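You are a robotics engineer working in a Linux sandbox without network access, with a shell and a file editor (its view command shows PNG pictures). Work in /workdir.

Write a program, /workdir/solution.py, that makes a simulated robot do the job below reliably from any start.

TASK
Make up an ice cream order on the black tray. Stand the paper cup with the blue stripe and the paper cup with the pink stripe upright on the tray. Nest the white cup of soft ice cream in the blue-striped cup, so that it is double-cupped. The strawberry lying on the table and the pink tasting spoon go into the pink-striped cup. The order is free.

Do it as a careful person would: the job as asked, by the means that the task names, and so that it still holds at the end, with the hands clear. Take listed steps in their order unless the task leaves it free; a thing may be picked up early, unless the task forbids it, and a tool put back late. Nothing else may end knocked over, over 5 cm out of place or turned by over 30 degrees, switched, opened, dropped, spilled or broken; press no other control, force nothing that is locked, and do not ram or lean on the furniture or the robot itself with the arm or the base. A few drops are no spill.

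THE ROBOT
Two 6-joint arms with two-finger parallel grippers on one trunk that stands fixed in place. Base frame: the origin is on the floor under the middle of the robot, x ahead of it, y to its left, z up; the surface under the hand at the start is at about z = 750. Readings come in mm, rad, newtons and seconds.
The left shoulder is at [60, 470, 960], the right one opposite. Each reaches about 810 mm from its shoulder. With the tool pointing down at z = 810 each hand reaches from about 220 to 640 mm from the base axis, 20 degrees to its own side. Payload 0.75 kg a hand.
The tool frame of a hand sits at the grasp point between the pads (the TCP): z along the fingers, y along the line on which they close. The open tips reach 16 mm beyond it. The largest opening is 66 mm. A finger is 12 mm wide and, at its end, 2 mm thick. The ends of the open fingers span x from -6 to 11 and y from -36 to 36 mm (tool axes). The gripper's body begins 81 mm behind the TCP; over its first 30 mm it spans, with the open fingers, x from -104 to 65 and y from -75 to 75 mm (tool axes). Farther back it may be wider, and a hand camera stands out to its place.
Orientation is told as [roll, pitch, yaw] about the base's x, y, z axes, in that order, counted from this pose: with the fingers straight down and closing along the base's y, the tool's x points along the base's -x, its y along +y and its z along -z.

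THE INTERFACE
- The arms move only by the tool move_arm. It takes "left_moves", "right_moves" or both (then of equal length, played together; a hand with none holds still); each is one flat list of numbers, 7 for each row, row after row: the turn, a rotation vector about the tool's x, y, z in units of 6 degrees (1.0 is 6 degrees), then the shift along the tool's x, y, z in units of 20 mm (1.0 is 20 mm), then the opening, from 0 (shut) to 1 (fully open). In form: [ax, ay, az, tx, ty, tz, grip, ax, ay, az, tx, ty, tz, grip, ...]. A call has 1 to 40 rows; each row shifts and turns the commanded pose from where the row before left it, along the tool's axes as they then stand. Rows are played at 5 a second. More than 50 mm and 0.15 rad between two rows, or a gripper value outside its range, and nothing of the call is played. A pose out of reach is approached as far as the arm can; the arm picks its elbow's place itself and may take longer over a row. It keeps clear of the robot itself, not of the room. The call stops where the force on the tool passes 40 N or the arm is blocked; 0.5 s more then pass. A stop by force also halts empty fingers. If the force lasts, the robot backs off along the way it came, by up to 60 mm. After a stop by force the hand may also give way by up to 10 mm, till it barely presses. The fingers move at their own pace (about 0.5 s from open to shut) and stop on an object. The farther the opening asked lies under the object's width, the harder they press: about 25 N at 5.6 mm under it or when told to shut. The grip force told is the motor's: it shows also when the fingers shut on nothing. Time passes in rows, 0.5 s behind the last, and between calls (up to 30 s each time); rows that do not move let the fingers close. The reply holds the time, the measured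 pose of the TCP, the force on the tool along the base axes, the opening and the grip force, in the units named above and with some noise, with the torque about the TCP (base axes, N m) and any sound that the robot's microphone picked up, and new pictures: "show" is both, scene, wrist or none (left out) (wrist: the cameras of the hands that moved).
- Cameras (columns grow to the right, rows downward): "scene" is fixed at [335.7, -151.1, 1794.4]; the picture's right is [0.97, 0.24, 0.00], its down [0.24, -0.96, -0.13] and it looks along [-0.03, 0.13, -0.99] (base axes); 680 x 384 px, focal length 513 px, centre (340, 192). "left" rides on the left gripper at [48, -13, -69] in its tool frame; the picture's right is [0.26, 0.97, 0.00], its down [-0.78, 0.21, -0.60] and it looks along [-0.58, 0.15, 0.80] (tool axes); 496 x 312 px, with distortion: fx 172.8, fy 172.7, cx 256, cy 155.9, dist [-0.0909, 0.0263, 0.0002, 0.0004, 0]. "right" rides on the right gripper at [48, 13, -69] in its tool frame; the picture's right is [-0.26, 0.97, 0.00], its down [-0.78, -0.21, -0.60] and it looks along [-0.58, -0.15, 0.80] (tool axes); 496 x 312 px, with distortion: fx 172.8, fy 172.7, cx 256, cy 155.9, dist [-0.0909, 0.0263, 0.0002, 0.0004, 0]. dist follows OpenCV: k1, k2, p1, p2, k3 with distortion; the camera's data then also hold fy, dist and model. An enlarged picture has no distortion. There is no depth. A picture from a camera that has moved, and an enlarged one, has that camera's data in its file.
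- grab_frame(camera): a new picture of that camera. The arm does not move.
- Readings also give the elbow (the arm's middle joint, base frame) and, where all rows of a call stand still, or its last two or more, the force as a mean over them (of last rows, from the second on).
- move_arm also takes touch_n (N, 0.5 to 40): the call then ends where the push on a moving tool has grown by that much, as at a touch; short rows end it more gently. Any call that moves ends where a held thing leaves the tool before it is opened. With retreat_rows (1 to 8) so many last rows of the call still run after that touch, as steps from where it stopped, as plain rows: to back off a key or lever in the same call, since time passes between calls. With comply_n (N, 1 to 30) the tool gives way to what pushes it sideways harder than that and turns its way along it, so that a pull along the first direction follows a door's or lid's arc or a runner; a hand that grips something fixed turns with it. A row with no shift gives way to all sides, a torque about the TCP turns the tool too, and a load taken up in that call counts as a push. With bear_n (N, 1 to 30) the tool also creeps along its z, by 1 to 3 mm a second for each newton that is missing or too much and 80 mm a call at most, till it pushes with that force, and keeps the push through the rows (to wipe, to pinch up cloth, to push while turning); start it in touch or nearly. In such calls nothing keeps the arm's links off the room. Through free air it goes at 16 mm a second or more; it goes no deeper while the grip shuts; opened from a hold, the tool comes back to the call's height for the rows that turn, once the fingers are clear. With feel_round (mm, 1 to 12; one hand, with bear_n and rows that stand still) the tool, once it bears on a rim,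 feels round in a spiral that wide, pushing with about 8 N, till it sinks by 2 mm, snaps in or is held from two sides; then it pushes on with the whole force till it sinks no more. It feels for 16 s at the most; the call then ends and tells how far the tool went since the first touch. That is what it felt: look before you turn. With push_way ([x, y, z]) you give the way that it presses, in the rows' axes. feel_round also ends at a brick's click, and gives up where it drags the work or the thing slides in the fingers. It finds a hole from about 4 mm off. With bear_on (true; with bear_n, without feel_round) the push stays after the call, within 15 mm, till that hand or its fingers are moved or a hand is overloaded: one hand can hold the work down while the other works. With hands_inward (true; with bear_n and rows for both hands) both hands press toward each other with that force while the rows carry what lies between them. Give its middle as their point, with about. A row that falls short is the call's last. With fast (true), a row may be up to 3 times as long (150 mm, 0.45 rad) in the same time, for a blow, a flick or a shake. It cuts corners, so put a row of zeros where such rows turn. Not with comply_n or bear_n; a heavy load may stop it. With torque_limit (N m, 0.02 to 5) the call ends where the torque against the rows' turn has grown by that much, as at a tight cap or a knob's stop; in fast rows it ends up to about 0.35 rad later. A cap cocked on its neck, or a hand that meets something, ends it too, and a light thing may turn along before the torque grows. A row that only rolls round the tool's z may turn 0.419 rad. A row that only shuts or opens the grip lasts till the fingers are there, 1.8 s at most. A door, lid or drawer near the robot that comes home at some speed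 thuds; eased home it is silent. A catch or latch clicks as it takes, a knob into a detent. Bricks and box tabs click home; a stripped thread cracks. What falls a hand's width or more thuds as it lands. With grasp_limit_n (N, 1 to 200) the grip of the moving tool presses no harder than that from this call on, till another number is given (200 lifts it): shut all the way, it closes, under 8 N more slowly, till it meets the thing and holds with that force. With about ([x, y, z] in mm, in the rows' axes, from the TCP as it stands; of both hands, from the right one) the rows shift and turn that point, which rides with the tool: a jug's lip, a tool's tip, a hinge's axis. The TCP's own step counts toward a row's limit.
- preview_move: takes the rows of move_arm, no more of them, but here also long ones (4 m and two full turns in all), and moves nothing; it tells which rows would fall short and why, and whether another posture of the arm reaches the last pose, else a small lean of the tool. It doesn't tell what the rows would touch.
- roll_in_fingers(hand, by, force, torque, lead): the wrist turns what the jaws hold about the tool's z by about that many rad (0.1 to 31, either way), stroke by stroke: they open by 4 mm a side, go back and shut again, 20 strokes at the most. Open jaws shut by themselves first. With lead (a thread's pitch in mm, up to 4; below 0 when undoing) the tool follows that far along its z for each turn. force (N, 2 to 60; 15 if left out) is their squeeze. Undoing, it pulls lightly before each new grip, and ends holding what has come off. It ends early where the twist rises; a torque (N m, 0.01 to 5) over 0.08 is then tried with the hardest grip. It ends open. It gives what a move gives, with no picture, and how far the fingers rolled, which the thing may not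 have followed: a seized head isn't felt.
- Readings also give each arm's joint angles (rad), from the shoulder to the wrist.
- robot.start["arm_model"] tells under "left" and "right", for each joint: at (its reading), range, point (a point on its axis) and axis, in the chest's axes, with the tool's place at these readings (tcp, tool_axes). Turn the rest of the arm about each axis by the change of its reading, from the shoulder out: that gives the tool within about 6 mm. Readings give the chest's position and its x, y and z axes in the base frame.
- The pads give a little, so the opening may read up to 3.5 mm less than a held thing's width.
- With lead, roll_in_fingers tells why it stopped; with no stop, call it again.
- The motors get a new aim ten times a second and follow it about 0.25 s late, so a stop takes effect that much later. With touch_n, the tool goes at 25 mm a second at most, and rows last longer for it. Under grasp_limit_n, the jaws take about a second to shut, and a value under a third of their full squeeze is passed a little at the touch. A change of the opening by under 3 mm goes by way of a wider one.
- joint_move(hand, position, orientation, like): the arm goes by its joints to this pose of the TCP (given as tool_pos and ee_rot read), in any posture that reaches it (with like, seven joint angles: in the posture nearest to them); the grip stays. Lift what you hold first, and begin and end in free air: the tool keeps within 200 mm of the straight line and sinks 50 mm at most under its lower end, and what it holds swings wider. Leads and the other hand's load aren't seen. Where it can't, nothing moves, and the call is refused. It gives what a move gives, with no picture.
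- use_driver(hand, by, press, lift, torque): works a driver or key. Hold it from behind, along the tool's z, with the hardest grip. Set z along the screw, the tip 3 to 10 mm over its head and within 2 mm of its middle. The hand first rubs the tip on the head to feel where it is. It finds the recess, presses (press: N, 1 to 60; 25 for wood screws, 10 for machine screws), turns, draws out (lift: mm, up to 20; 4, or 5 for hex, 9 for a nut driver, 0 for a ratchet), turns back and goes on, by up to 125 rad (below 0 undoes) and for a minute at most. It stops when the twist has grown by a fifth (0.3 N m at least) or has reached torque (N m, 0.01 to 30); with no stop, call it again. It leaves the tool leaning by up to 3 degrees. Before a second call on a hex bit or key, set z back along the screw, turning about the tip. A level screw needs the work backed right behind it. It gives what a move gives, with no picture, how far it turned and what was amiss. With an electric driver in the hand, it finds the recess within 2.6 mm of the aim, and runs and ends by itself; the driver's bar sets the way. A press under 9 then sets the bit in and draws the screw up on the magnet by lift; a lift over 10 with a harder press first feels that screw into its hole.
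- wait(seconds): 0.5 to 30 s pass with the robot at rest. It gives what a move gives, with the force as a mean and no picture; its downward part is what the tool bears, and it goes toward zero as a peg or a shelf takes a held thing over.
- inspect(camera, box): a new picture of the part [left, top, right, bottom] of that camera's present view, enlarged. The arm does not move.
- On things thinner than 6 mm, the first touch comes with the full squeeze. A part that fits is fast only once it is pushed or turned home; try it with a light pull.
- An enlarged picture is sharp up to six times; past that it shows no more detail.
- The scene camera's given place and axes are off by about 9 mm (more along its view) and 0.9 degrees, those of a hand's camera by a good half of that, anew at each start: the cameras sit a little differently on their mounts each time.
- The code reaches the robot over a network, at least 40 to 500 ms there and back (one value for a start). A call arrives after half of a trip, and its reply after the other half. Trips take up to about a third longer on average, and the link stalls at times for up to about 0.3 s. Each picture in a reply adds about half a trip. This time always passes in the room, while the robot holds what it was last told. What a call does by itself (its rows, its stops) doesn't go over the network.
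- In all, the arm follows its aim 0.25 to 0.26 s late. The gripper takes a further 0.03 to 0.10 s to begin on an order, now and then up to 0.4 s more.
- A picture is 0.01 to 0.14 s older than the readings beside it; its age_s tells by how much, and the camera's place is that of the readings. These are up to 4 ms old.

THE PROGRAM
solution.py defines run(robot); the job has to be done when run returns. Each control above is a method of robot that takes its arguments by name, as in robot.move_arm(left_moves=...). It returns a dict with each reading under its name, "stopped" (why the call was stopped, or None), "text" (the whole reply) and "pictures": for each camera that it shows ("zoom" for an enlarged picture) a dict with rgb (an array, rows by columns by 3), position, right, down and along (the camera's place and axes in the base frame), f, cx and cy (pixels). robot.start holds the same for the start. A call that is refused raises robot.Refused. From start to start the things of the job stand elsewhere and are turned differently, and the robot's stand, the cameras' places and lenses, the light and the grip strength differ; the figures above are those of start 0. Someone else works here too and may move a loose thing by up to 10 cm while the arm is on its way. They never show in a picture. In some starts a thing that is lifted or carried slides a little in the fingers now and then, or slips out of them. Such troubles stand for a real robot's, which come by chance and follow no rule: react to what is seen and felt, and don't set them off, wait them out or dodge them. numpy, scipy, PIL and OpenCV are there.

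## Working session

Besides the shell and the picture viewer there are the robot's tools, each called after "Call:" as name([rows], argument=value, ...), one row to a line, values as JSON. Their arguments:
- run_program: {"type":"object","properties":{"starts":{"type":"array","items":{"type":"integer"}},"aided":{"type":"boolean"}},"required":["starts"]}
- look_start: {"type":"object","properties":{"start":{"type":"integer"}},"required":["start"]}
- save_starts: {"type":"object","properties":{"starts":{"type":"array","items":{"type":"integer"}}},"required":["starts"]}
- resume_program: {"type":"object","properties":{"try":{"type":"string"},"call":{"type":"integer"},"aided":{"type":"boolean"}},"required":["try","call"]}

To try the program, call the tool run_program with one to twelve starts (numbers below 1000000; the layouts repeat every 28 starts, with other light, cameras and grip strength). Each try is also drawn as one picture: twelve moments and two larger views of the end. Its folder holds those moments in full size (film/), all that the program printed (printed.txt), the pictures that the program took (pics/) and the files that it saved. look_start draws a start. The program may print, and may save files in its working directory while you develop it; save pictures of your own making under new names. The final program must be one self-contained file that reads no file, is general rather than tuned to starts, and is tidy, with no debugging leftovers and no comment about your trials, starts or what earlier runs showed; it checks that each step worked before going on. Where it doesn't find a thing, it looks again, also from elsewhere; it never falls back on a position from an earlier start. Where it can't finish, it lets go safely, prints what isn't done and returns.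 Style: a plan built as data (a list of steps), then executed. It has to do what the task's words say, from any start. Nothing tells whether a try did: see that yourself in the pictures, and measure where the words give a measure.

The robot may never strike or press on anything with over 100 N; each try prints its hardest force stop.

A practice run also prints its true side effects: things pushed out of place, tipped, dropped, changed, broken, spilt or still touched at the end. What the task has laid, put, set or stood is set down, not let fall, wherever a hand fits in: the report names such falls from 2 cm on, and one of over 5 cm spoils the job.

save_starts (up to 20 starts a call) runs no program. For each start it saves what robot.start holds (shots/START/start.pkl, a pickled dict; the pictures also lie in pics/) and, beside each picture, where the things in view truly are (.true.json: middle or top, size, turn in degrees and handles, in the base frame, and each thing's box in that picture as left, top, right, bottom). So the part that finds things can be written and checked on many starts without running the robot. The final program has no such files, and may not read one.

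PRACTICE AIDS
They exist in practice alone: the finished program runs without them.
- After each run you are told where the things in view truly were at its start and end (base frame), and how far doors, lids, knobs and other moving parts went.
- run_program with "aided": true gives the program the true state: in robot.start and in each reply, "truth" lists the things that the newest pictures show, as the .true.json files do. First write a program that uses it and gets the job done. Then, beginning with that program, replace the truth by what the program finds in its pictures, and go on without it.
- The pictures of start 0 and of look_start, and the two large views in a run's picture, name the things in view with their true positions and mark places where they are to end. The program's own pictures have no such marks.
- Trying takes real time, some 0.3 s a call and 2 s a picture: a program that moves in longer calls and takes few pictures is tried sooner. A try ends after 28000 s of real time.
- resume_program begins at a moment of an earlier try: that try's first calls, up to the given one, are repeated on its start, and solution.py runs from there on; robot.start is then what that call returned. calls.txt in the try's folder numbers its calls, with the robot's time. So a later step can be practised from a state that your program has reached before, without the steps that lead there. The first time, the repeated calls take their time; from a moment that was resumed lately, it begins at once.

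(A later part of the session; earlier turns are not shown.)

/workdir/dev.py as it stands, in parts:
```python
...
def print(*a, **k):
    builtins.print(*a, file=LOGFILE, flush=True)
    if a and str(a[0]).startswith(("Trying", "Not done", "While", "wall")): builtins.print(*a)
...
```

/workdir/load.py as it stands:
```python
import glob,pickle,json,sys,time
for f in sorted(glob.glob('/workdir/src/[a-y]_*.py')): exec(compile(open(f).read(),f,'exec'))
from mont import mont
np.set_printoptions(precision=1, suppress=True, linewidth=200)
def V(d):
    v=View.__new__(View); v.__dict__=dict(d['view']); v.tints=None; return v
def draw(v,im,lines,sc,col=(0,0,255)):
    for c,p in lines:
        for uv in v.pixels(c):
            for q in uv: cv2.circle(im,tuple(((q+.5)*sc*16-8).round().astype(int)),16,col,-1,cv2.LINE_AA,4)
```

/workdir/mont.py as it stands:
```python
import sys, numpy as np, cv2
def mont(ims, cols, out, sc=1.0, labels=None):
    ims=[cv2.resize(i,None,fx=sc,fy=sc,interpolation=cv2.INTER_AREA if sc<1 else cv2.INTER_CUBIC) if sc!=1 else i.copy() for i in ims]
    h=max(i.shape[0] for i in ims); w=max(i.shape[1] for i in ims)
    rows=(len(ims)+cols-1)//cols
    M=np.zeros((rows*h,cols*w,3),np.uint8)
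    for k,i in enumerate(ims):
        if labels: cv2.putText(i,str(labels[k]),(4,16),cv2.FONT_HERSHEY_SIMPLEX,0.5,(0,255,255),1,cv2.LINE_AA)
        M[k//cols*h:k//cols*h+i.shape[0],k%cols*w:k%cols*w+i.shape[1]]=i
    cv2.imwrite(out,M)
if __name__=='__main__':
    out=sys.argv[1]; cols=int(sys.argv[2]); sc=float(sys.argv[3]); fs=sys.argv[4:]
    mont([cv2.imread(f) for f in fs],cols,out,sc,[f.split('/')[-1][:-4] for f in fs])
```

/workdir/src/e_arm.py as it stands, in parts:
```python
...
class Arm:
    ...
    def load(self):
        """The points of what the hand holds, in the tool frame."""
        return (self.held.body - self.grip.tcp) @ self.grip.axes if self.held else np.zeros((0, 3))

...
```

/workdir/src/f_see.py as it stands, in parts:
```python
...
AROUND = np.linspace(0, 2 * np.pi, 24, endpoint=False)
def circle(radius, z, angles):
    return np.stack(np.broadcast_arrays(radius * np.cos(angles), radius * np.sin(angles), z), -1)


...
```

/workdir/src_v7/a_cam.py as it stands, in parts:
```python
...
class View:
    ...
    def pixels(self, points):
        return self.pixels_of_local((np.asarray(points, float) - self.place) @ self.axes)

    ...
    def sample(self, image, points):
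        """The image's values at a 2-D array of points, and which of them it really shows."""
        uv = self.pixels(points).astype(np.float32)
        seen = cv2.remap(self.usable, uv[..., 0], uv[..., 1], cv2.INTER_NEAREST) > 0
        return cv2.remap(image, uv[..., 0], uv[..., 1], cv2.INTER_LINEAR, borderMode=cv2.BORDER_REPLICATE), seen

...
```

```bash
cd /workdir; for r in runs/056_*; do echo "== $r"; grep -h "approach\|in place.*False\|handle end\|Trying\|!!" $r/log.txt | cut -c1-130 | sed "s/{'watch': True}//" | awk '{$1=$1};1' | grep -v "looks 0" | paste -sd';' | cut -c1-2300; done
```

```text
== runs/056_start310
in place pink cup: False (array([-7., -7., 0.]), 0.0) [0.3 2.9];in place pink cup: False (array([-7., -7., 0.]), 0.0) [-0.4 5.1];handle end [-16. -44.7 94.5] was [-24.5 -42.4 100. ] middle err [ 1.6 7.2 -2.7];in place strawberry: False None [-3.3 7.1];in place strawberry: False None [-3.6 7.6];handle end [-16. -44.7 94.5] KEPT was [-16. -44.7 94.5] middle err [-154.1 -310.3 48.3];handle end [-21.4 -42.3 100.9] was [-16. -44.7 94.5] middle err [-2.3 1.7 0.4];approach pink cup: True looks 6;handle end [-12.8 -34. 105.9] was [-21.4 -42.3 100.9] middle err [-3.1 11.3 -1. ];handle end [-22.5 34.9 99.1] was [-28.1 -23. 105.9] middle err [-0.4 9.7 3.5];approach white cup: True looks 6;handle end [-34.3 -22.8 94. ] was None middle err [-0.6 1. 1. ]
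== runs/056_start311
in place pink cup: False (array([-7., -7., 0.]), 0.0) [4.9 2.4];in place pink cup: False (array([-7., -7., 0.]), 0.0) [4.4 3.7];handle end [-35.3 -20.7 103.1] was [-42.4 -24.5 100. ] middle err [5.4 6.4 1.6];handle end [-39.3 -22.8 106.5] was [-35.3 -20.7 103.1] middle err [-1.2 7.1 3.3];handle end [-35.3 -20.7 103.1] was [-39.3 -22.8 106.5] middle err [6.8 6.8 1.6];approach pink cup: True looks 5;handle end [-38.7 -27.5 94.1] was [-35.3 -20.7 103.1] middle err [12.7 9.1 -7. ];approach pink cup: True looks 3;handle end [41.7 20.2 95.8] was [ 12.6 -45.8 94.1] middle err [ 6.5 5.1 -2.1];approach white cup: True looks 6;!! call 161 move_arm stopped in row 10 (right hand): the held thing left the tool; the commanded pose is now the measured one;Trying again: the white cup slipped from the right hand.;handle end [41.7 20.2 95.8] was None middle err [ 6.5 6.1 -2.1]
== runs/056_start312
handle end [-34.2 -24.1 97.8] was [-42.4 -24.5 100. ] middle err [-2.8 -0.1 0.9];in place strawberry: False None [-11.7 2.9];in place strawberry: False None [-11.8 1.9];handle end [-37.9 -29. 99.4] was [-34.2 -24.1 97.8] middle err [-10. -1.8 1.7];handle end [-34.2 -24.1 97.8] was [-37.9 -29. 99.4] middle err [-4.5 -0.3 0.9];approach pink cup: True looks 3;handle end [-36.4 -28.6 96.3] was [-34.2 -24.1 97.8] middle err [-6.4 -1.3 -2.8];approach pink cup: True looks 3;handle end [40.6 -5.7 95.2] was [ 21.8 -40.8 96.3] middle err [-11.7 -0.5 -2.4];approach white cup: True looks 7;handle end [ 37.2 -11. 102. ] was None middle err [-9.3 -0.1 1. ]
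== runs/056_start400001
in place pink cup: False (array([-7., -7., 0.]), 0.0) [0.7 3.9];in place pink cup: False (array([-7., -7., 0.]), 0.0) [-0.7 4. ];Trying again: the spoon didn't end up where it should.;handle end [ 27. 31. 102.7] was None middle err [-4.1 -6.8 -0.6];handle end [ 25.3 26.8 109.7] was [ 27. 31. 102.7] middle err [-1. -1.9 2.9];handle end [ 28.4 26.3 107.2] was [ 25.3 26.8 109.7] middle err [-5. 0.1 1.6];approach pink cup: True looks 5;handle end [38.3 25.5 89.3] was [ 28.4 26.3 107.2] middle err [-0.5 4.1 -8.4];approach pink cup: True looks 2;handle end [ 44.5 -13.5 92.7] was [-38.3 -25.5 89.3] middle err [17.1 -5. -7.7];approach white cup: True looks 8;handle end [ 4.9 40.9 93.7] was None middle err [ 0.9 15.7 -7.1]
== runs/056_start400146
handle end [ 6.4 47.2 99.9] was [ 8.5 48.3 100. ] middle err [-4.4 -8.4 -1.1];handle end [ 6.4 47.2 99.9] was [ 6.4 47.2 99.9] middle err [-4.4 -3.5 -1.1];handle end [18.5 42.5 91.3] was [ 6.4 47.2 99.9] middle err [-10. -12.6 -5.4];approach pink cup: True looks 5;handle end [-26.8 -31.3 93.9] was [18.5 42.5 91.3] middle err [ -5.2 -11.8 -3. ];handle end [ 34.5 -22.4 94.7] was [ 35.5 -21. 93.9] middle err [-5. -5.9 0.3];approach white cup: True looks 4;handle end [ 36.1 -20. 93.1] was None middle err [-1.5 -2. -0.4]
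== runs/056_start400291
in place pink cup: False (array([-7., -7., 0.]), 0.0) [-2.3 -5.2];in place pink cup: False (array([-7., -7., 0.]), 0.0) [-2.8 -6.6];handle end [-35.3 -20.7 103.1] was [-42.4 -24.5 100. ] middle err [-0.7 -3.9 1.6];handle end [-32.9 -21.6 106.2] was [-35.3 -20.7 103.1] middle err [-1.7 -0.8 3.1];handle end [-30.9 -20.5 109.5] was [-32.9 -21.6 106.2] middle err [ 0.6 -8.1 4.7];approach pink cup: True looks 5;handle end [35.1 21.6 92.8] was [-30.9 -20.5 109.5] middle err [ 2.9 -4.1 -1.6];approach pink cup: True looks 4;handle end [-18. -42.4 89.2] was [-19.6 -36.3 92.8] middle err [-1.4 -8.3 -1.4];approach white cup: True looks 6;handle end [-18. -42.4 89.2] was None middle err [ 0.6 -3.8 -1.4]
```

```bash
cd /workdir; sed -n '/STEP right white/,$p' runs/056_start311/log.txt | cut -c1-210 | head -50; grep -B12 -A3 "Trying" runs/056_start400001/log.txt | cut -c1-200
```

```text
STEP right white cup -> blue cup [ 0.  0. 26.] (call 135, t 240.4)
    c137 fingers 66: opening 65.7 squeeze 0.1 tcp [ 474.8 -155.6  885. ] tilt 9 stretch 509
  [47 c139] right look at tcp [ 292.7 -379.2  904. ] corr [ 0.9  0.4 -0.6]
      white cup: found [0.57] [ 240.5 -348.8  750. ] in table  moved 2.7 err [ 4.5 10.2]
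  [48 c141] right look at tcp [ 291.8 -382.   888.5] corr [ 0.  -0.1 -0.1]
      in place white cup: True (array([0. , 0.2, 0.9]), 1.09) [ 4.5 10.5]
  [49 c143] right look at tcp [ 288.1 -385.4  872. ] corr [-0.1 -0.2 -0.6]
      in place white cup: True (array([-0.2, -0.7,  1. ]), 1.1) [4.3 9.8]
  [50 c145] right look at tcp [ 286.7 -388.7  855.8] corr [-0.1 -0.5 -0.7]
      in place white cup: True (array([ 0.5, -0.5,  1.2]), 1.1) [4.7 9.3]
  [51 c147] right look at tcp [ 284.6 -391.5  840.6] corr [-0.1 -0.2 -0.5]
      in place white cup: True (array([ 0.4, -0.6,  1.1]), 1.08) [5.1 8.7]
  [52 c149] right look at tcp [ 281.6 -394.5  824.4] corr [-0.  -0.  -0.8]
      in place white cup: True (array([-0.9,  0.3,  0.9]), 1.06) [4.2 9. ]
  [53 c151] right look at tcp [ 279.6 -397.6  808.9] corr [ 0.  -0.2 -0.5]
      in place white cup: True (array([ 0.7, -0.9,  1.4]), 0.95) [4.9 8.1]
    approach white cup: True looks 6 {'watch': True}
  [54 c153] right look at tcp [ 278.5 -396.7  809.7] corr [-0.1 -0.2 -0. ]
      in place white cup: True (array([ 0.6, -1.2,  1.3]), 0.98) [5.5 6.9]
    c157 fingers 57: opening 62.0 squeeze 9.7 tcp [ 250.8 -363.1  810.5] tilt 55 stretch 296
  [55 c159] holds white cup: True s0.62 d[ 0.9  0.2 -0.1] r[0. 2.] refit [0. 0. 0.] turn 0 op 62.2 sq 10.7 tcp [ 249.  -363.9  844.4] model-true [ 5.6  7.1 -0.2] tilt 0 vs 0
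  [56 c160] scene, offset -8.682707327264422
   !! call 161 move_arm stopped in row 10 (right hand): the held thing left the tool; the commanded pose is now the measured one
  [57 c163] holds white cup: False None refit [0. 0. 0.] turn 0 op 57.0 sq 0.1 tcp [ 295.2 -296.1  841.3] model-true [64.2 14.5 53.7] tilt 82 vs 0
Trying again: the white cup slipped from the right hand.
  [58 c164] holds white cup: False None refit [0. 0. 0.] turn 0 op 57.0 sq 0.1 tcp [ 295.2 -296.1  841.3] model-true [64.2 14.5 53.7] tilt 82 vs 0
    c166 fingers 66: opening 66.0 squeeze 0.0 tcp [ 295.5 -296.1  841.6] tilt 55 stretch 312
SURVEY (call 167)
  [59 c169] scene, offset -8.682707327264422
      tray: found 0.87 [447.2 -73.2 754. ] in None  err [7.2 6.8] yaw err 0
      white cup: NOT FOUND [0.24, 0.19] true [224.0, -298.0, 781.0] tilt 82 z [728.0, 835.0]
      spoon: NOT FOUND [] true [459.0, -5.0, 807.0] tilt 103 z [754.0, 860.0]
      strawberry: NOT FOUND [] true [441.0, 4.0, 774.0] tilt 131 z [749.0, 799.0]
  [60 c171] left look at tcp [269.2 299.4 959.7] corr [-0.1 -0.2 -0.9]
  [61 c173] left look at tcp [436.4 212.1 960. ] corr [ 0.2 -0.4  0.1]
      cup: found [0.9] [444.6   2.5 754. ] in tray pink moved 2.2 err [5.6 6.5]
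      spoon: found ([], 212) [444.6   2.5 754. ] in pink cup  true [459.0, -5.0, 807.0] tilt 103 z [754.0, 860.0]
      handle end [41.7 20.2 95.8]  was None middle err [ 6.5  6.1 -2.1]
      strawberry: found ([], 541) [444.6   2.5 754. ] in pink cup  true [441.0, 4.0, 774.0] tilt 131 z [749.0, 799.0]
  [63 c177] right look at tcp [ 269.7 -300.3  959.8] corr [-0.3 -0.2 -1.4]
  [64 c179] right look at tcp [ 323.2 -293.   935.3] corr [ 0.2 -0.5  0.1]
      cup: found [0.81] [ 445.3 -145.6  754. ] in tray blue moved 0.5 err [5.3 8.4]
  [65 c182] left look at tcp [468.8 259.2 968. ] corr [-0.3 -0.2 -0.3]
      white cup: NOT FOUND [] true [224.0, -298.0, 781.0] tilt 82 z [728.0, 835.0]
  [66 c185] right look at tcp [ 469.7 -260.   969.8] corr [-0.1 -0.4 -0.8]
      white cup: NOT FOUND [] true [224.0, -298.0, 781.0] tilt 82 z [728.0, 835.0]
  [67 c188] left look at tcp [299.5 128.8 971. ] corr [-0.4  0.2 -0.4]
      white cup: NOT FOUND [0.36, 0.27] true [224.0, -298.0, 781.0] tilt 82 z [728.0, 835.0]
  [68 c191] right look at tcp [ 299.8 -130.3  968.7] corr [-0.6 -0.2 -0.7]
      white cup: NOT FOUND [0.22] true [224.0, -298.0, 781.0] tilt 82 z [728.0, 835.0]
    approach pink cup: True looks 0 {'watch': True}
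  [10 c30] holds spoon: True None refit [0. 0. 0.] turn 0 op 7.7 sq 22.5 tcp [344.9 204.6 920.2] model-true [-1.4 -0.4  0.6] tilt 66 vs 67
  [11 c31] right look at tcp [345.7 204.4 920.5] corr [ 0.8 -0.2  0.3] | held spoon model-true [-1.7 -0.3 -0. ] tilt 66 op 7.7 sq 22.2
      in place pink cup: False (array([-7., -7.,  0.]), 0.0) [0.7 3.9]
  [12 c33] right look at tcp [338.6  55.3 921. ] corr [-0.1 -0.4 -0.3] | held spoon model-true [-2.1 -0.3  1.6] tilt 33 op 7.7 sq 21.7
      pink cup: found [0.74] [327.3 188.  750. ] in table  moved 1.4 err [-0.7  4. ]
    approach pink cup: True looks 0 {'watch': True}
  [13 c35] holds spoon: True None refit [0. 0. 0.] turn 0 op 7.6 sq 21.9 tcp [343.1 206.5 920.4] model-true [-2.3 -1.1 -2.1] tilt 67 vs 67
  [14 c36] right look at tcp [343.1 206.7 920.6] corr [0.1 0.2 0.2] | held spoon model-true [-2.3 -1.  -1.9] tilt 67 op 7.6 sq 21.8
      in place pink cup: False (array([-7., -7.,  0.]), 0.0) [-0.7  4. ]
    c40 settle(1.5) [ 0.1  0.4 -2.9] -> [0.9 0.2 2.2]
    c42 fingers 21: opening 20.6 squeeze 0.2 tcp [345.  205.9 847.7] tilt 67 stretch 561
Trying again: the spoon didn't end up where it should.
SURVEY (call 44)
  [15 c46] scene, offset -5.298081074869245
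      tray: found 0.9 [470.8  38.8 754. ] in None  err [-2.2 -3.2] yaw err -180
```

```bash
cd /workdir; rm hset.pkl; cat > fset.py <<'E'
from load import *
out=[]
for p in sorted(glob.glob('runs/04[78]*/views.pkl')+glob.glob('runs/056_start311/views.pkl')+glob.glob('runs/05[7-9]*/views.pkl')+glob.glob('runs/06*/views.pkl')):
    try: D=pickle.load(open(p,'rb'))
    except Exception: continue
    last={}
    for d in D:
        v=V(d); kind='scene' if 'scene' in d['name'] else 'zoom' if 'zoom' in d['name'] else 'hand'
        for t in d.get('truth') or []:
            if 'cup' in t['name'] and 60<t['tilt']<110 and t['centre'][2]<800 and 'snap' not in d['name']:
                c=np.array(t['centre']); share=v.sample(v.usable,(c+circle(35,0.,AROUND))[None])[1].mean()
                key=(t['name'],kind,tuple((c/8).round()),tuple((v.place/20).round()),tuple((v.matrix[:2,2]/40).round()))
                if share>0.7 and key not in last and (kind!='hand' or np.linalg.norm(v.place-c)<450):
                    last[key]=1; out.append(dict(view=d['view'],t=t,kind=kind,name=p.split('/')[1][9:]+' '+d['name']))
pickle.dump(out,open('fset.pkl','wb')); ims=[]
for d in out:
    v=V(d); c=np.array(d['t']['centre']); sc=90/(60*v.matrix[0,0]/np.linalg.norm(c-v.place))*0.8
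    im=cv2.resize(cv2.cvtColor(v.rgb,cv2.COLOR_RGB2BGR),None,fx=sc,fy=sc); ims.append(cv2.getRectSubPix(im,(190,190),tuple(map(float,v.pixels(c)*sc))))
print(len(out),Counter((d['kind'],d['t']['name'][:5]) for d in out)); print(out[0]['t'])
k=max(1,len(ims)//40); mont(ims[::k][:48],8,'t.png',1,[d['name'] for d in out][::k][:48])
E
OMP_NUM_THREADS=1 python3 fset.py
```

```text
44 Counter({('hand', 'small'): 34, ('scene', 'small'): 6, ('hand', 'pink '): 3, ('scene', 'pink '): 1})
{'name': 'small white ice cream cup', 'centre': [360.0, -118.0, 781.0], 'size': [69.0, 69.0, 108.0], 'yaw': -12.0, 'tilt': 82, 'foot_top_z': [735.0, 828.0]}
```

View /workdir/t.png

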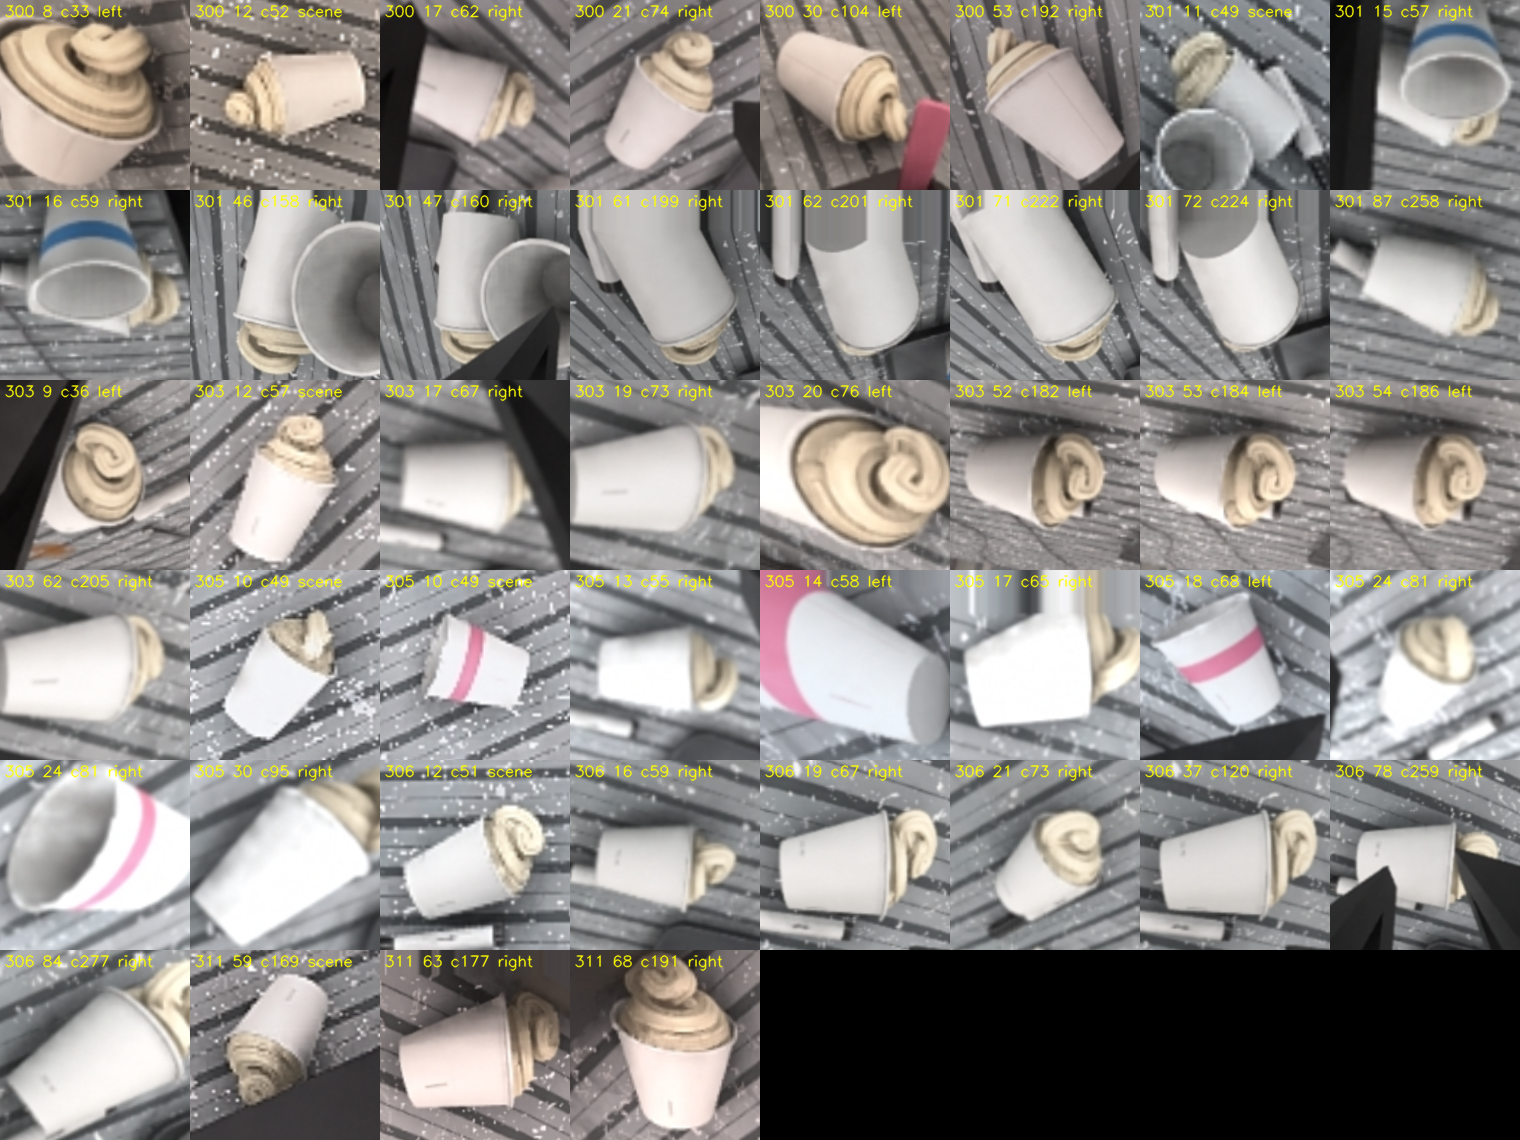

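```bash
cd /workdir; ls; wc -l src/*; cat mk.sh; cat ed.py
```

```text
a.txt
ar.py
armat.py
b.txt
cal.pkl
cal2.py
cal3.py
cal4.py
cal5.py
cal_data.py
chk1.png
chk2.png
chk3.png
clean_v6.py
clean_v7.py
cmpk.py
cream.pkl
data.py
dev.py
dg.sh
ed.py
ex1.py
ex2.py
ex3.py
ex4.py
ex5.py
ex6.py
ex7.py
ex8.py
exg.py
exlib.py
exp1.py
fing.py
fing2.py
force.py
fric.py
fset.pkl
fset.py
hf.py
hf2.py
hfit.py
high.py
hset.py
ht.py
k7a.txt
k8a.txt
kin
kin.py
lg.py
lg2.py
lib0.py
load.py
logged.py
lv.py
mk.sh
mo.py
mock.py
mock2.py
mock3.py
mont.py
mset.py
mtest.py
oldcost.py
p1.py
p2.py
p3.py
p8.py
p9.py
pics
plot.py
post.py
pr.sh
reg.py
relprobe.py
runs
sheet.py
shots
show.py
show2.py
sim.py
sm.sh
sol_dev_keep.py
solution.py
sp.py
spset.py
spt.py
spv.py
src
src_v1
src_v2
src_v3
src_v4
src_v5
src_v6
src_v7
st.py
st2.py
start0
state.py
t.png
t.py
t1.py
t2.py
t3.py
t4.py
t5.py
t_pink.png
tiles.py
tip.py
tipdata.py
tray_t.py
trayset.py
trayt.py
trayt2.py
variant.txt
w
wc.sh
winprobe.py
wt.py
wt0.pkl
wt1.pkl
   79 src/a_cam.py
   77 src/b_level.py
   46 src/c_mount.py
   87 src/d_kin.py
  249 src/e_arm.py
  291 src/f_see.py
  430 src/g_things.py
  288 src/h_plan.py
  293 src/i_work.py
 1840 total
#!/bin/bash
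# mk.sh [dev]: builds solution.py from src
cd /workdir
python3 - "$@" <<'P'
import glob,sys
s='\n\n\n'.join(open(f).read().strip('\n') for f in sorted(glob.glob('src/[a-y]_*.py')))+'\n'
for x in sys.argv[1:]: s+=open(x+'.py').read()
open('solution.py','w').write(s); compile(s,'solution.py','exec'); print(len(s.split('\n')),'lines')
P
def sub(p, a, b, new):
    s=open(p).read(); i=s.index(a); j=s.index(b,i) if b else len(s); open(p,'w').write(s[:i]+new+s[j:])
def rep(p, old, new):
    s=open(p).read(); assert s.count(old)==1,(p,old,s.count(old)); open(p,'w').write(s.replace(old,new))
a,b,c,d,e,f,g,h,w=['/workdir/src/'+n+'.py' for n in 'a_cam b_level c_mount d_kin e_arm f_see g_things h_plan i_work'.split()]
```

```bash
cd /workdir; cat src/a_cam.py src/b_level.py src/c_mount.py
```

```text
import copy
import re
from collections import Counter, defaultdict, namedtuple

import cv2
import numpy as np
from scipy import ndimage
from scipy.optimize import least_squares
from scipy.spatial.transform import Rotation

TABLE = 750.0


def turn(rotvec):
    return Rotation.from_rotvec(np.reshape(rotvec, (-1, 3))).as_matrix().reshape(np.shape(rotvec) + (3,))


class View:
    """A picture with its camera. The columns of `axes` are right, down and along."""

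    def __init__(self, picture):
        self.rgb = np.ascontiguousarray(picture["rgb"], np.uint8)
        self.place = np.array(picture["position"], float)
        u, _, vt = np.linalg.svd(np.column_stack([picture[k] for k in ("right", "down", "along")]))
        self.axes = u @ vt
        self.matrix = np.array([[picture["f"], 0, picture["cx"] - 0.5],
                                [0, picture.get("fy", picture["f"]), picture["cy"] - 0.5], [0, 0, 1.0]])
        self.dist = np.array(picture.get("dist", np.zeros(5)), float)
        self.usable, self.tints = np.ones(self.rgb.shape[:2], np.uint8), None

    def pixels_of_local(self, local):
        depth = np.maximum(local[..., 2], 1e-3)
        x, y = np.clip(local[..., 0] / depth, -3, 3), np.clip(local[..., 1] / depth, -3, 3)
        k1, k2, p1, p2, k3 = self.dist
        r = x * x + y * y
        s = 1 + r * (k1 + r * (k2 + r * k3))
        x, y = x * s + 2 * p1 * x * y + p2 * (r + 2 * x * x), y * s + p1 * (r + 2 * y * y) + 2 * p2 * x * y
        return np.stack([x * self.matrix[0, 0] + self.matrix[0, 2], y * self.matrix[1, 1] + self.matrix[1, 2]], -1)

    def pixels(self, points):
        return self.pixels_of_local((np.asarray(points, float) - self.place) @ self.axes)

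    def local_rays(self, pixels):
        flat = cv2.undistortPointsIter(np.asarray(pixels, float).reshape(-1, 1, 2), self.matrix, self.dist, None, None,
                                       (cv2.TERM_CRITERIA_COUNT, 30, 0)).reshape(-1, 2)
        return np.column_stack([flat, np.ones(len(flat))])

    def on_plane(self, pixels, z):
        rays = self.local_rays(pixels) @ self.axes.T
        return self.place + rays * ((z - self.place[2]) / np.minimum(rays[:, 2], -1e-3))[:, None]

    def sample(self, image, points):
        """The image's values at a 2-D array of points, and which of them it really shows."""
        uv = self.pixels(points).astype(np.float32)
        seen = cv2.remap(self.usable, uv[..., 0], uv[..., 1], cv2.INTER_NEAREST) > 0
        return cv2.remap(image, uv[..., 0], uv[..., 1], cv2.INTER_LINEAR, borderMode=cv2.BORDER_REPLICATE), seen

    def silhouette(self, local):
        """A mask of the pixels that a convex body covers, given its corners in the camera's own axes."""
        mask = np.zeros_like(self.usable)
        local = local[local[:, 2] > 5]
        if len(local):
            cv2.fillConvexPoly(mask, cv2.convexHull(np.round(self.pixels_of_local(local)).astype(np.int32)), 1)
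        return mask > 0

    def covered_by(self, points):
        return self.silhouette((points - self.place) @ self.axes)

    def grain(self, points):
        """Millimetres of a level surface that one pixel spans at these points, the longer way."""
        offset = points - self.place
        distance = np.linalg.norm(offset, axis=-1)
        along = np.maximum(offset @ self.axes[:, 2], 1e-3)
        return along / self.matrix[0, 0] * distance / np.maximum(-offset[..., 2], 1e-3)


def level_grid(low, high, z, step=1.0):
    x, y = np.meshgrid(np.arange(low[0], high[0], step), np.arange(low[1], high[1], step))
    return np.stack([x, y, np.full_like(x, z)], -1)
STRIPE_PITCH = 40.4


def stripe_slip(x):
    """A distance across the cloth's stripes, less the whole stripes in it."""
    return (x + STRIPE_PITCH / 2) % STRIPE_PITCH - STRIPE_PITCH / 2


def brightness(view):
    return np.log(view.rgb.astype(np.float32).mean(2) + 15)


def stripe_marks(view, middle, reach):
    """Pixels on the middle lines of the cloth's dark stripes, which run roughly along y."""
    grid = level_grid(middle - reach, middle + reach, TABLE)
    image, seen = view.sample(brightness(view), grid)
    seen = cv2.erode((seen & (view.grain(grid) < 5)).astype(np.uint8), np.ones((9, 27), np.uint8)) > 0
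    image = cv2.blur(cv2.morphologyEx(image, cv2.MORPH_OPEN, np.ones((9, 1), np.uint8)), (1, 7))
    wide_only = cv2.morphologyEx(image, cv2.MORPH_CLOSE, np.ones((1, 5), np.uint8))
    flank = cv2.blur(image, (5, 1))
    left, right = np.roll(flank, 10, 1), np.roll(flank, -10, 1)
    depth = np.minimum(left, right) - wide_only
    ridge = cv2.GaussianBlur(image, (0, 0), 6, sigmaY=0.1) - cv2.GaussianBlur(image, (0, 0), 3, sigmaY=0.1)
    before, after = np.roll(ridge, 1, 1), np.roll(ridge, -1, 1)
    found = seen & (ridge > before) & (ridge >= after) & (depth > 0.12) & (np.abs(left - right) < depth)
    found &= ridge > 0.7 * cv2.dilate(ridge * seen, np.ones((1, 51), np.uint8))
    rows, cols = np.nonzero(found)
    spacing = np.clip(3 * view.grain(grid[rows, cols]), 3, 12).astype(int)
    rows, cols = rows[rows % spacing == 0], cols[rows % spacing == 0]
    a, b, c = before[rows, cols], ridge[rows, cols], after[rows, cols]
    points = grid[rows, cols]
    points[:, 0] += 0.5 * (a - c) / (a - 2 * b + c)
    return view.pixels(points)


def level_by_stripes(view, middle, reach, turn_doubt, height_doubt):
    """Corrects the view's axes and height so that the cloth's stripes come out parallel and evenly spaced.
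    Returns the stripes' x offset, or None (and changes nothing) where too few stripes are seen."""
    marks = stripe_marks(view, middle, reach)
    if len(marks) < 60:
        return None
    rays, next_u, next_v = (view.local_rays(marks + d) @ view.axes.T for d in ((0, 0), (1, 0), (0, 1)))
    height = view.place[2] - TABLE

    def across(rays, rotations, rises):
        turned = rays @ np.swapaxes(rotations, -1, -2)
        return view.place[0] + turned[..., 0] * (height + rises) / np.maximum(-turned[..., 2], 0.02)

    here = across(rays, np.eye(3), 0)
    per_pixel = np.hypot(across(next_u, np.eye(3), 0) - here, across(next_v, np.eye(3), 0) - here)
    near = np.argsort(per_pixel)[:int(0.6 * len(marks))]
    near = near[::max(1, len(near) // 250)]
    steps = np.linspace(-2, 2, 9)
    guesses = np.stack(np.meshgrid(steps, steps, steps, steps[::2]), -1).reshape(-1, 4)
    doubt = np.array([turn_doubt] * 3 + [height_doubt])
    scaled = guesses * doubt
    waves = np.exp(2j * np.pi / STRIPE_PITCH * across(rays[near], turn(scaled[:, :3]), scaled[:, 3:])).mean(1)

    def misfit(x, chosen):
        off = stripe_slip(across(rays[chosen], turn(x[:3] * turn_doubt), x[3] * height_doubt) - x[4])
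        return np.concatenate([off / (0.5 * per_pixel[chosen] + 0.2), 2 * x[:4]])

    best = None
    for k in [len(guesses) // 2, *np.argsort(0.004 * (guesses ** 2).sum(1) - np.abs(waves))[:3]]:
        x = np.append(guesses[k], np.angle(waves[k]) * STRIPE_PITCH / (2 * np.pi))
        for chosen, width in ((near, 2), (slice(None), 2), (slice(None), 1)):
            fit = least_squares(misfit, x, args=(chosen,), loss="cauchy", f_scale=width, max_nfev=25,
                                bounds=([-3.5] * 4 + [-np.inf], [3.5] * 4 + [np.inf]))
            x = fit.x
        if best is None or fit.cost < best.cost:
            best = fit
    good = np.abs(best.fun[:-4]) < 2
    if good.sum() < 50 or good.mean() < 0.7 or np.abs(best.x[:4]).max() > 3.4:
        return None
    view.axes = turn(best.x[:3] * turn_doubt) @ view.axes
    view.place = view.place + [0, 0, best.x[3] * height_doubt]
    return stripe_slip(best.x[4])
# One finger's outline as the hand camera sees it (tool axes; y counts outward from the jaw's opening).
FINGER_OUTLINE = np.array([[-18.5, 4.5, -31.5], [-2.2, 0.2, 16.4], [7.5, 0.6, 16.4], [12.8, 12.1, -9.5]])


def read_at(image, pixels):
    return ndimage.map_coordinates(image, [pixels[..., 1], pixels[..., 0]], order=1, mode="nearest")


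def fit_mount(view, image, place, axes, opening):
    """The hand camera's true place and axes in the tool frame, from the outline of the open fingers in
    `image`. `place` and `axes` are the nominal ones."""
    points, tangents, signs = [], [], []
    for sign in (-1, 1):
        corners = (FINGER_OUTLINE + [0, opening / 2, 0]) * [1, sign, 1]
        for a, b, count, skip in zip(corners, corners[1:], (16, 4, 12), (0.06, 0.25, 0.06)):
            points += list(a + np.linspace(skip, 1 - skip, count)[:, None] * (b - a))
            tangents += [(b - a) / np.linalg.norm(b - a)] * count
            signs += [[sign]] * count
    points, tangents, signs = np.array(points), np.array(tangents), np.array(signs)

    def outline(place, axes):
        at = view.pixels_of_local((points - place) @ axes)
        way = view.pixels_of_local((points + 0.1 * tangents - place) @ axes) - at
        return at, way[..., ::-1] * [1, -1] * signs / np.linalg.norm(way, axis=-1, keepdims=True)

    image = np.clip(image / np.percentile(image, 80), 0.3, 0.65).astype(np.float32)
    image, soft = (cv2.GaussianBlur(image, (0, 0), blur) for blur in (0.7, 1.6))
    sideways = np.arange(-10, 10.1)
    shifts = np.stack(np.meshgrid(sideways, sideways, np.arange(-24, 28, 2)), -1).reshape(-1, 3) @ axes.T
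    at, outward = outline(place + shifts[:, None], axes)
    contrast = read_at(soft, at + 3 * outward) - read_at(soft, at - 3 * outward)
    x = np.append(shifts[contrast.mean(1).argmax()], np.zeros(3))
    for width in (7, 5, 3):
        at, outward = outline(place + x[:3], turn(x[3:] / 150) @ axes)
        steps = np.arange(-width, width + 0.01, 0.25)
        slope = ndimage.gaussian_filter1d(read_at(image, at[:, None] + steps[:, None] * outward[:, None]), 2, order=1)
        peak = slope.argmax(1)
        clear = (peak > 0) & (peak < len(steps) - 1) & (slope.max(1) > 0.006)
        edge = at + steps[peak][:, None] * outward

        def misfit(x):
            off = ((outline(place + x[:3], turn(x[3:] / 150) @ axes)[0] - edge) * outward).sum(1)
            return np.append(off[clear] / 0.6, x[3:])

        x = least_squares(misfit, x, loss="soft_l1").x
    return place + x[:3], turn(x[3:] / 150) @ axes
```

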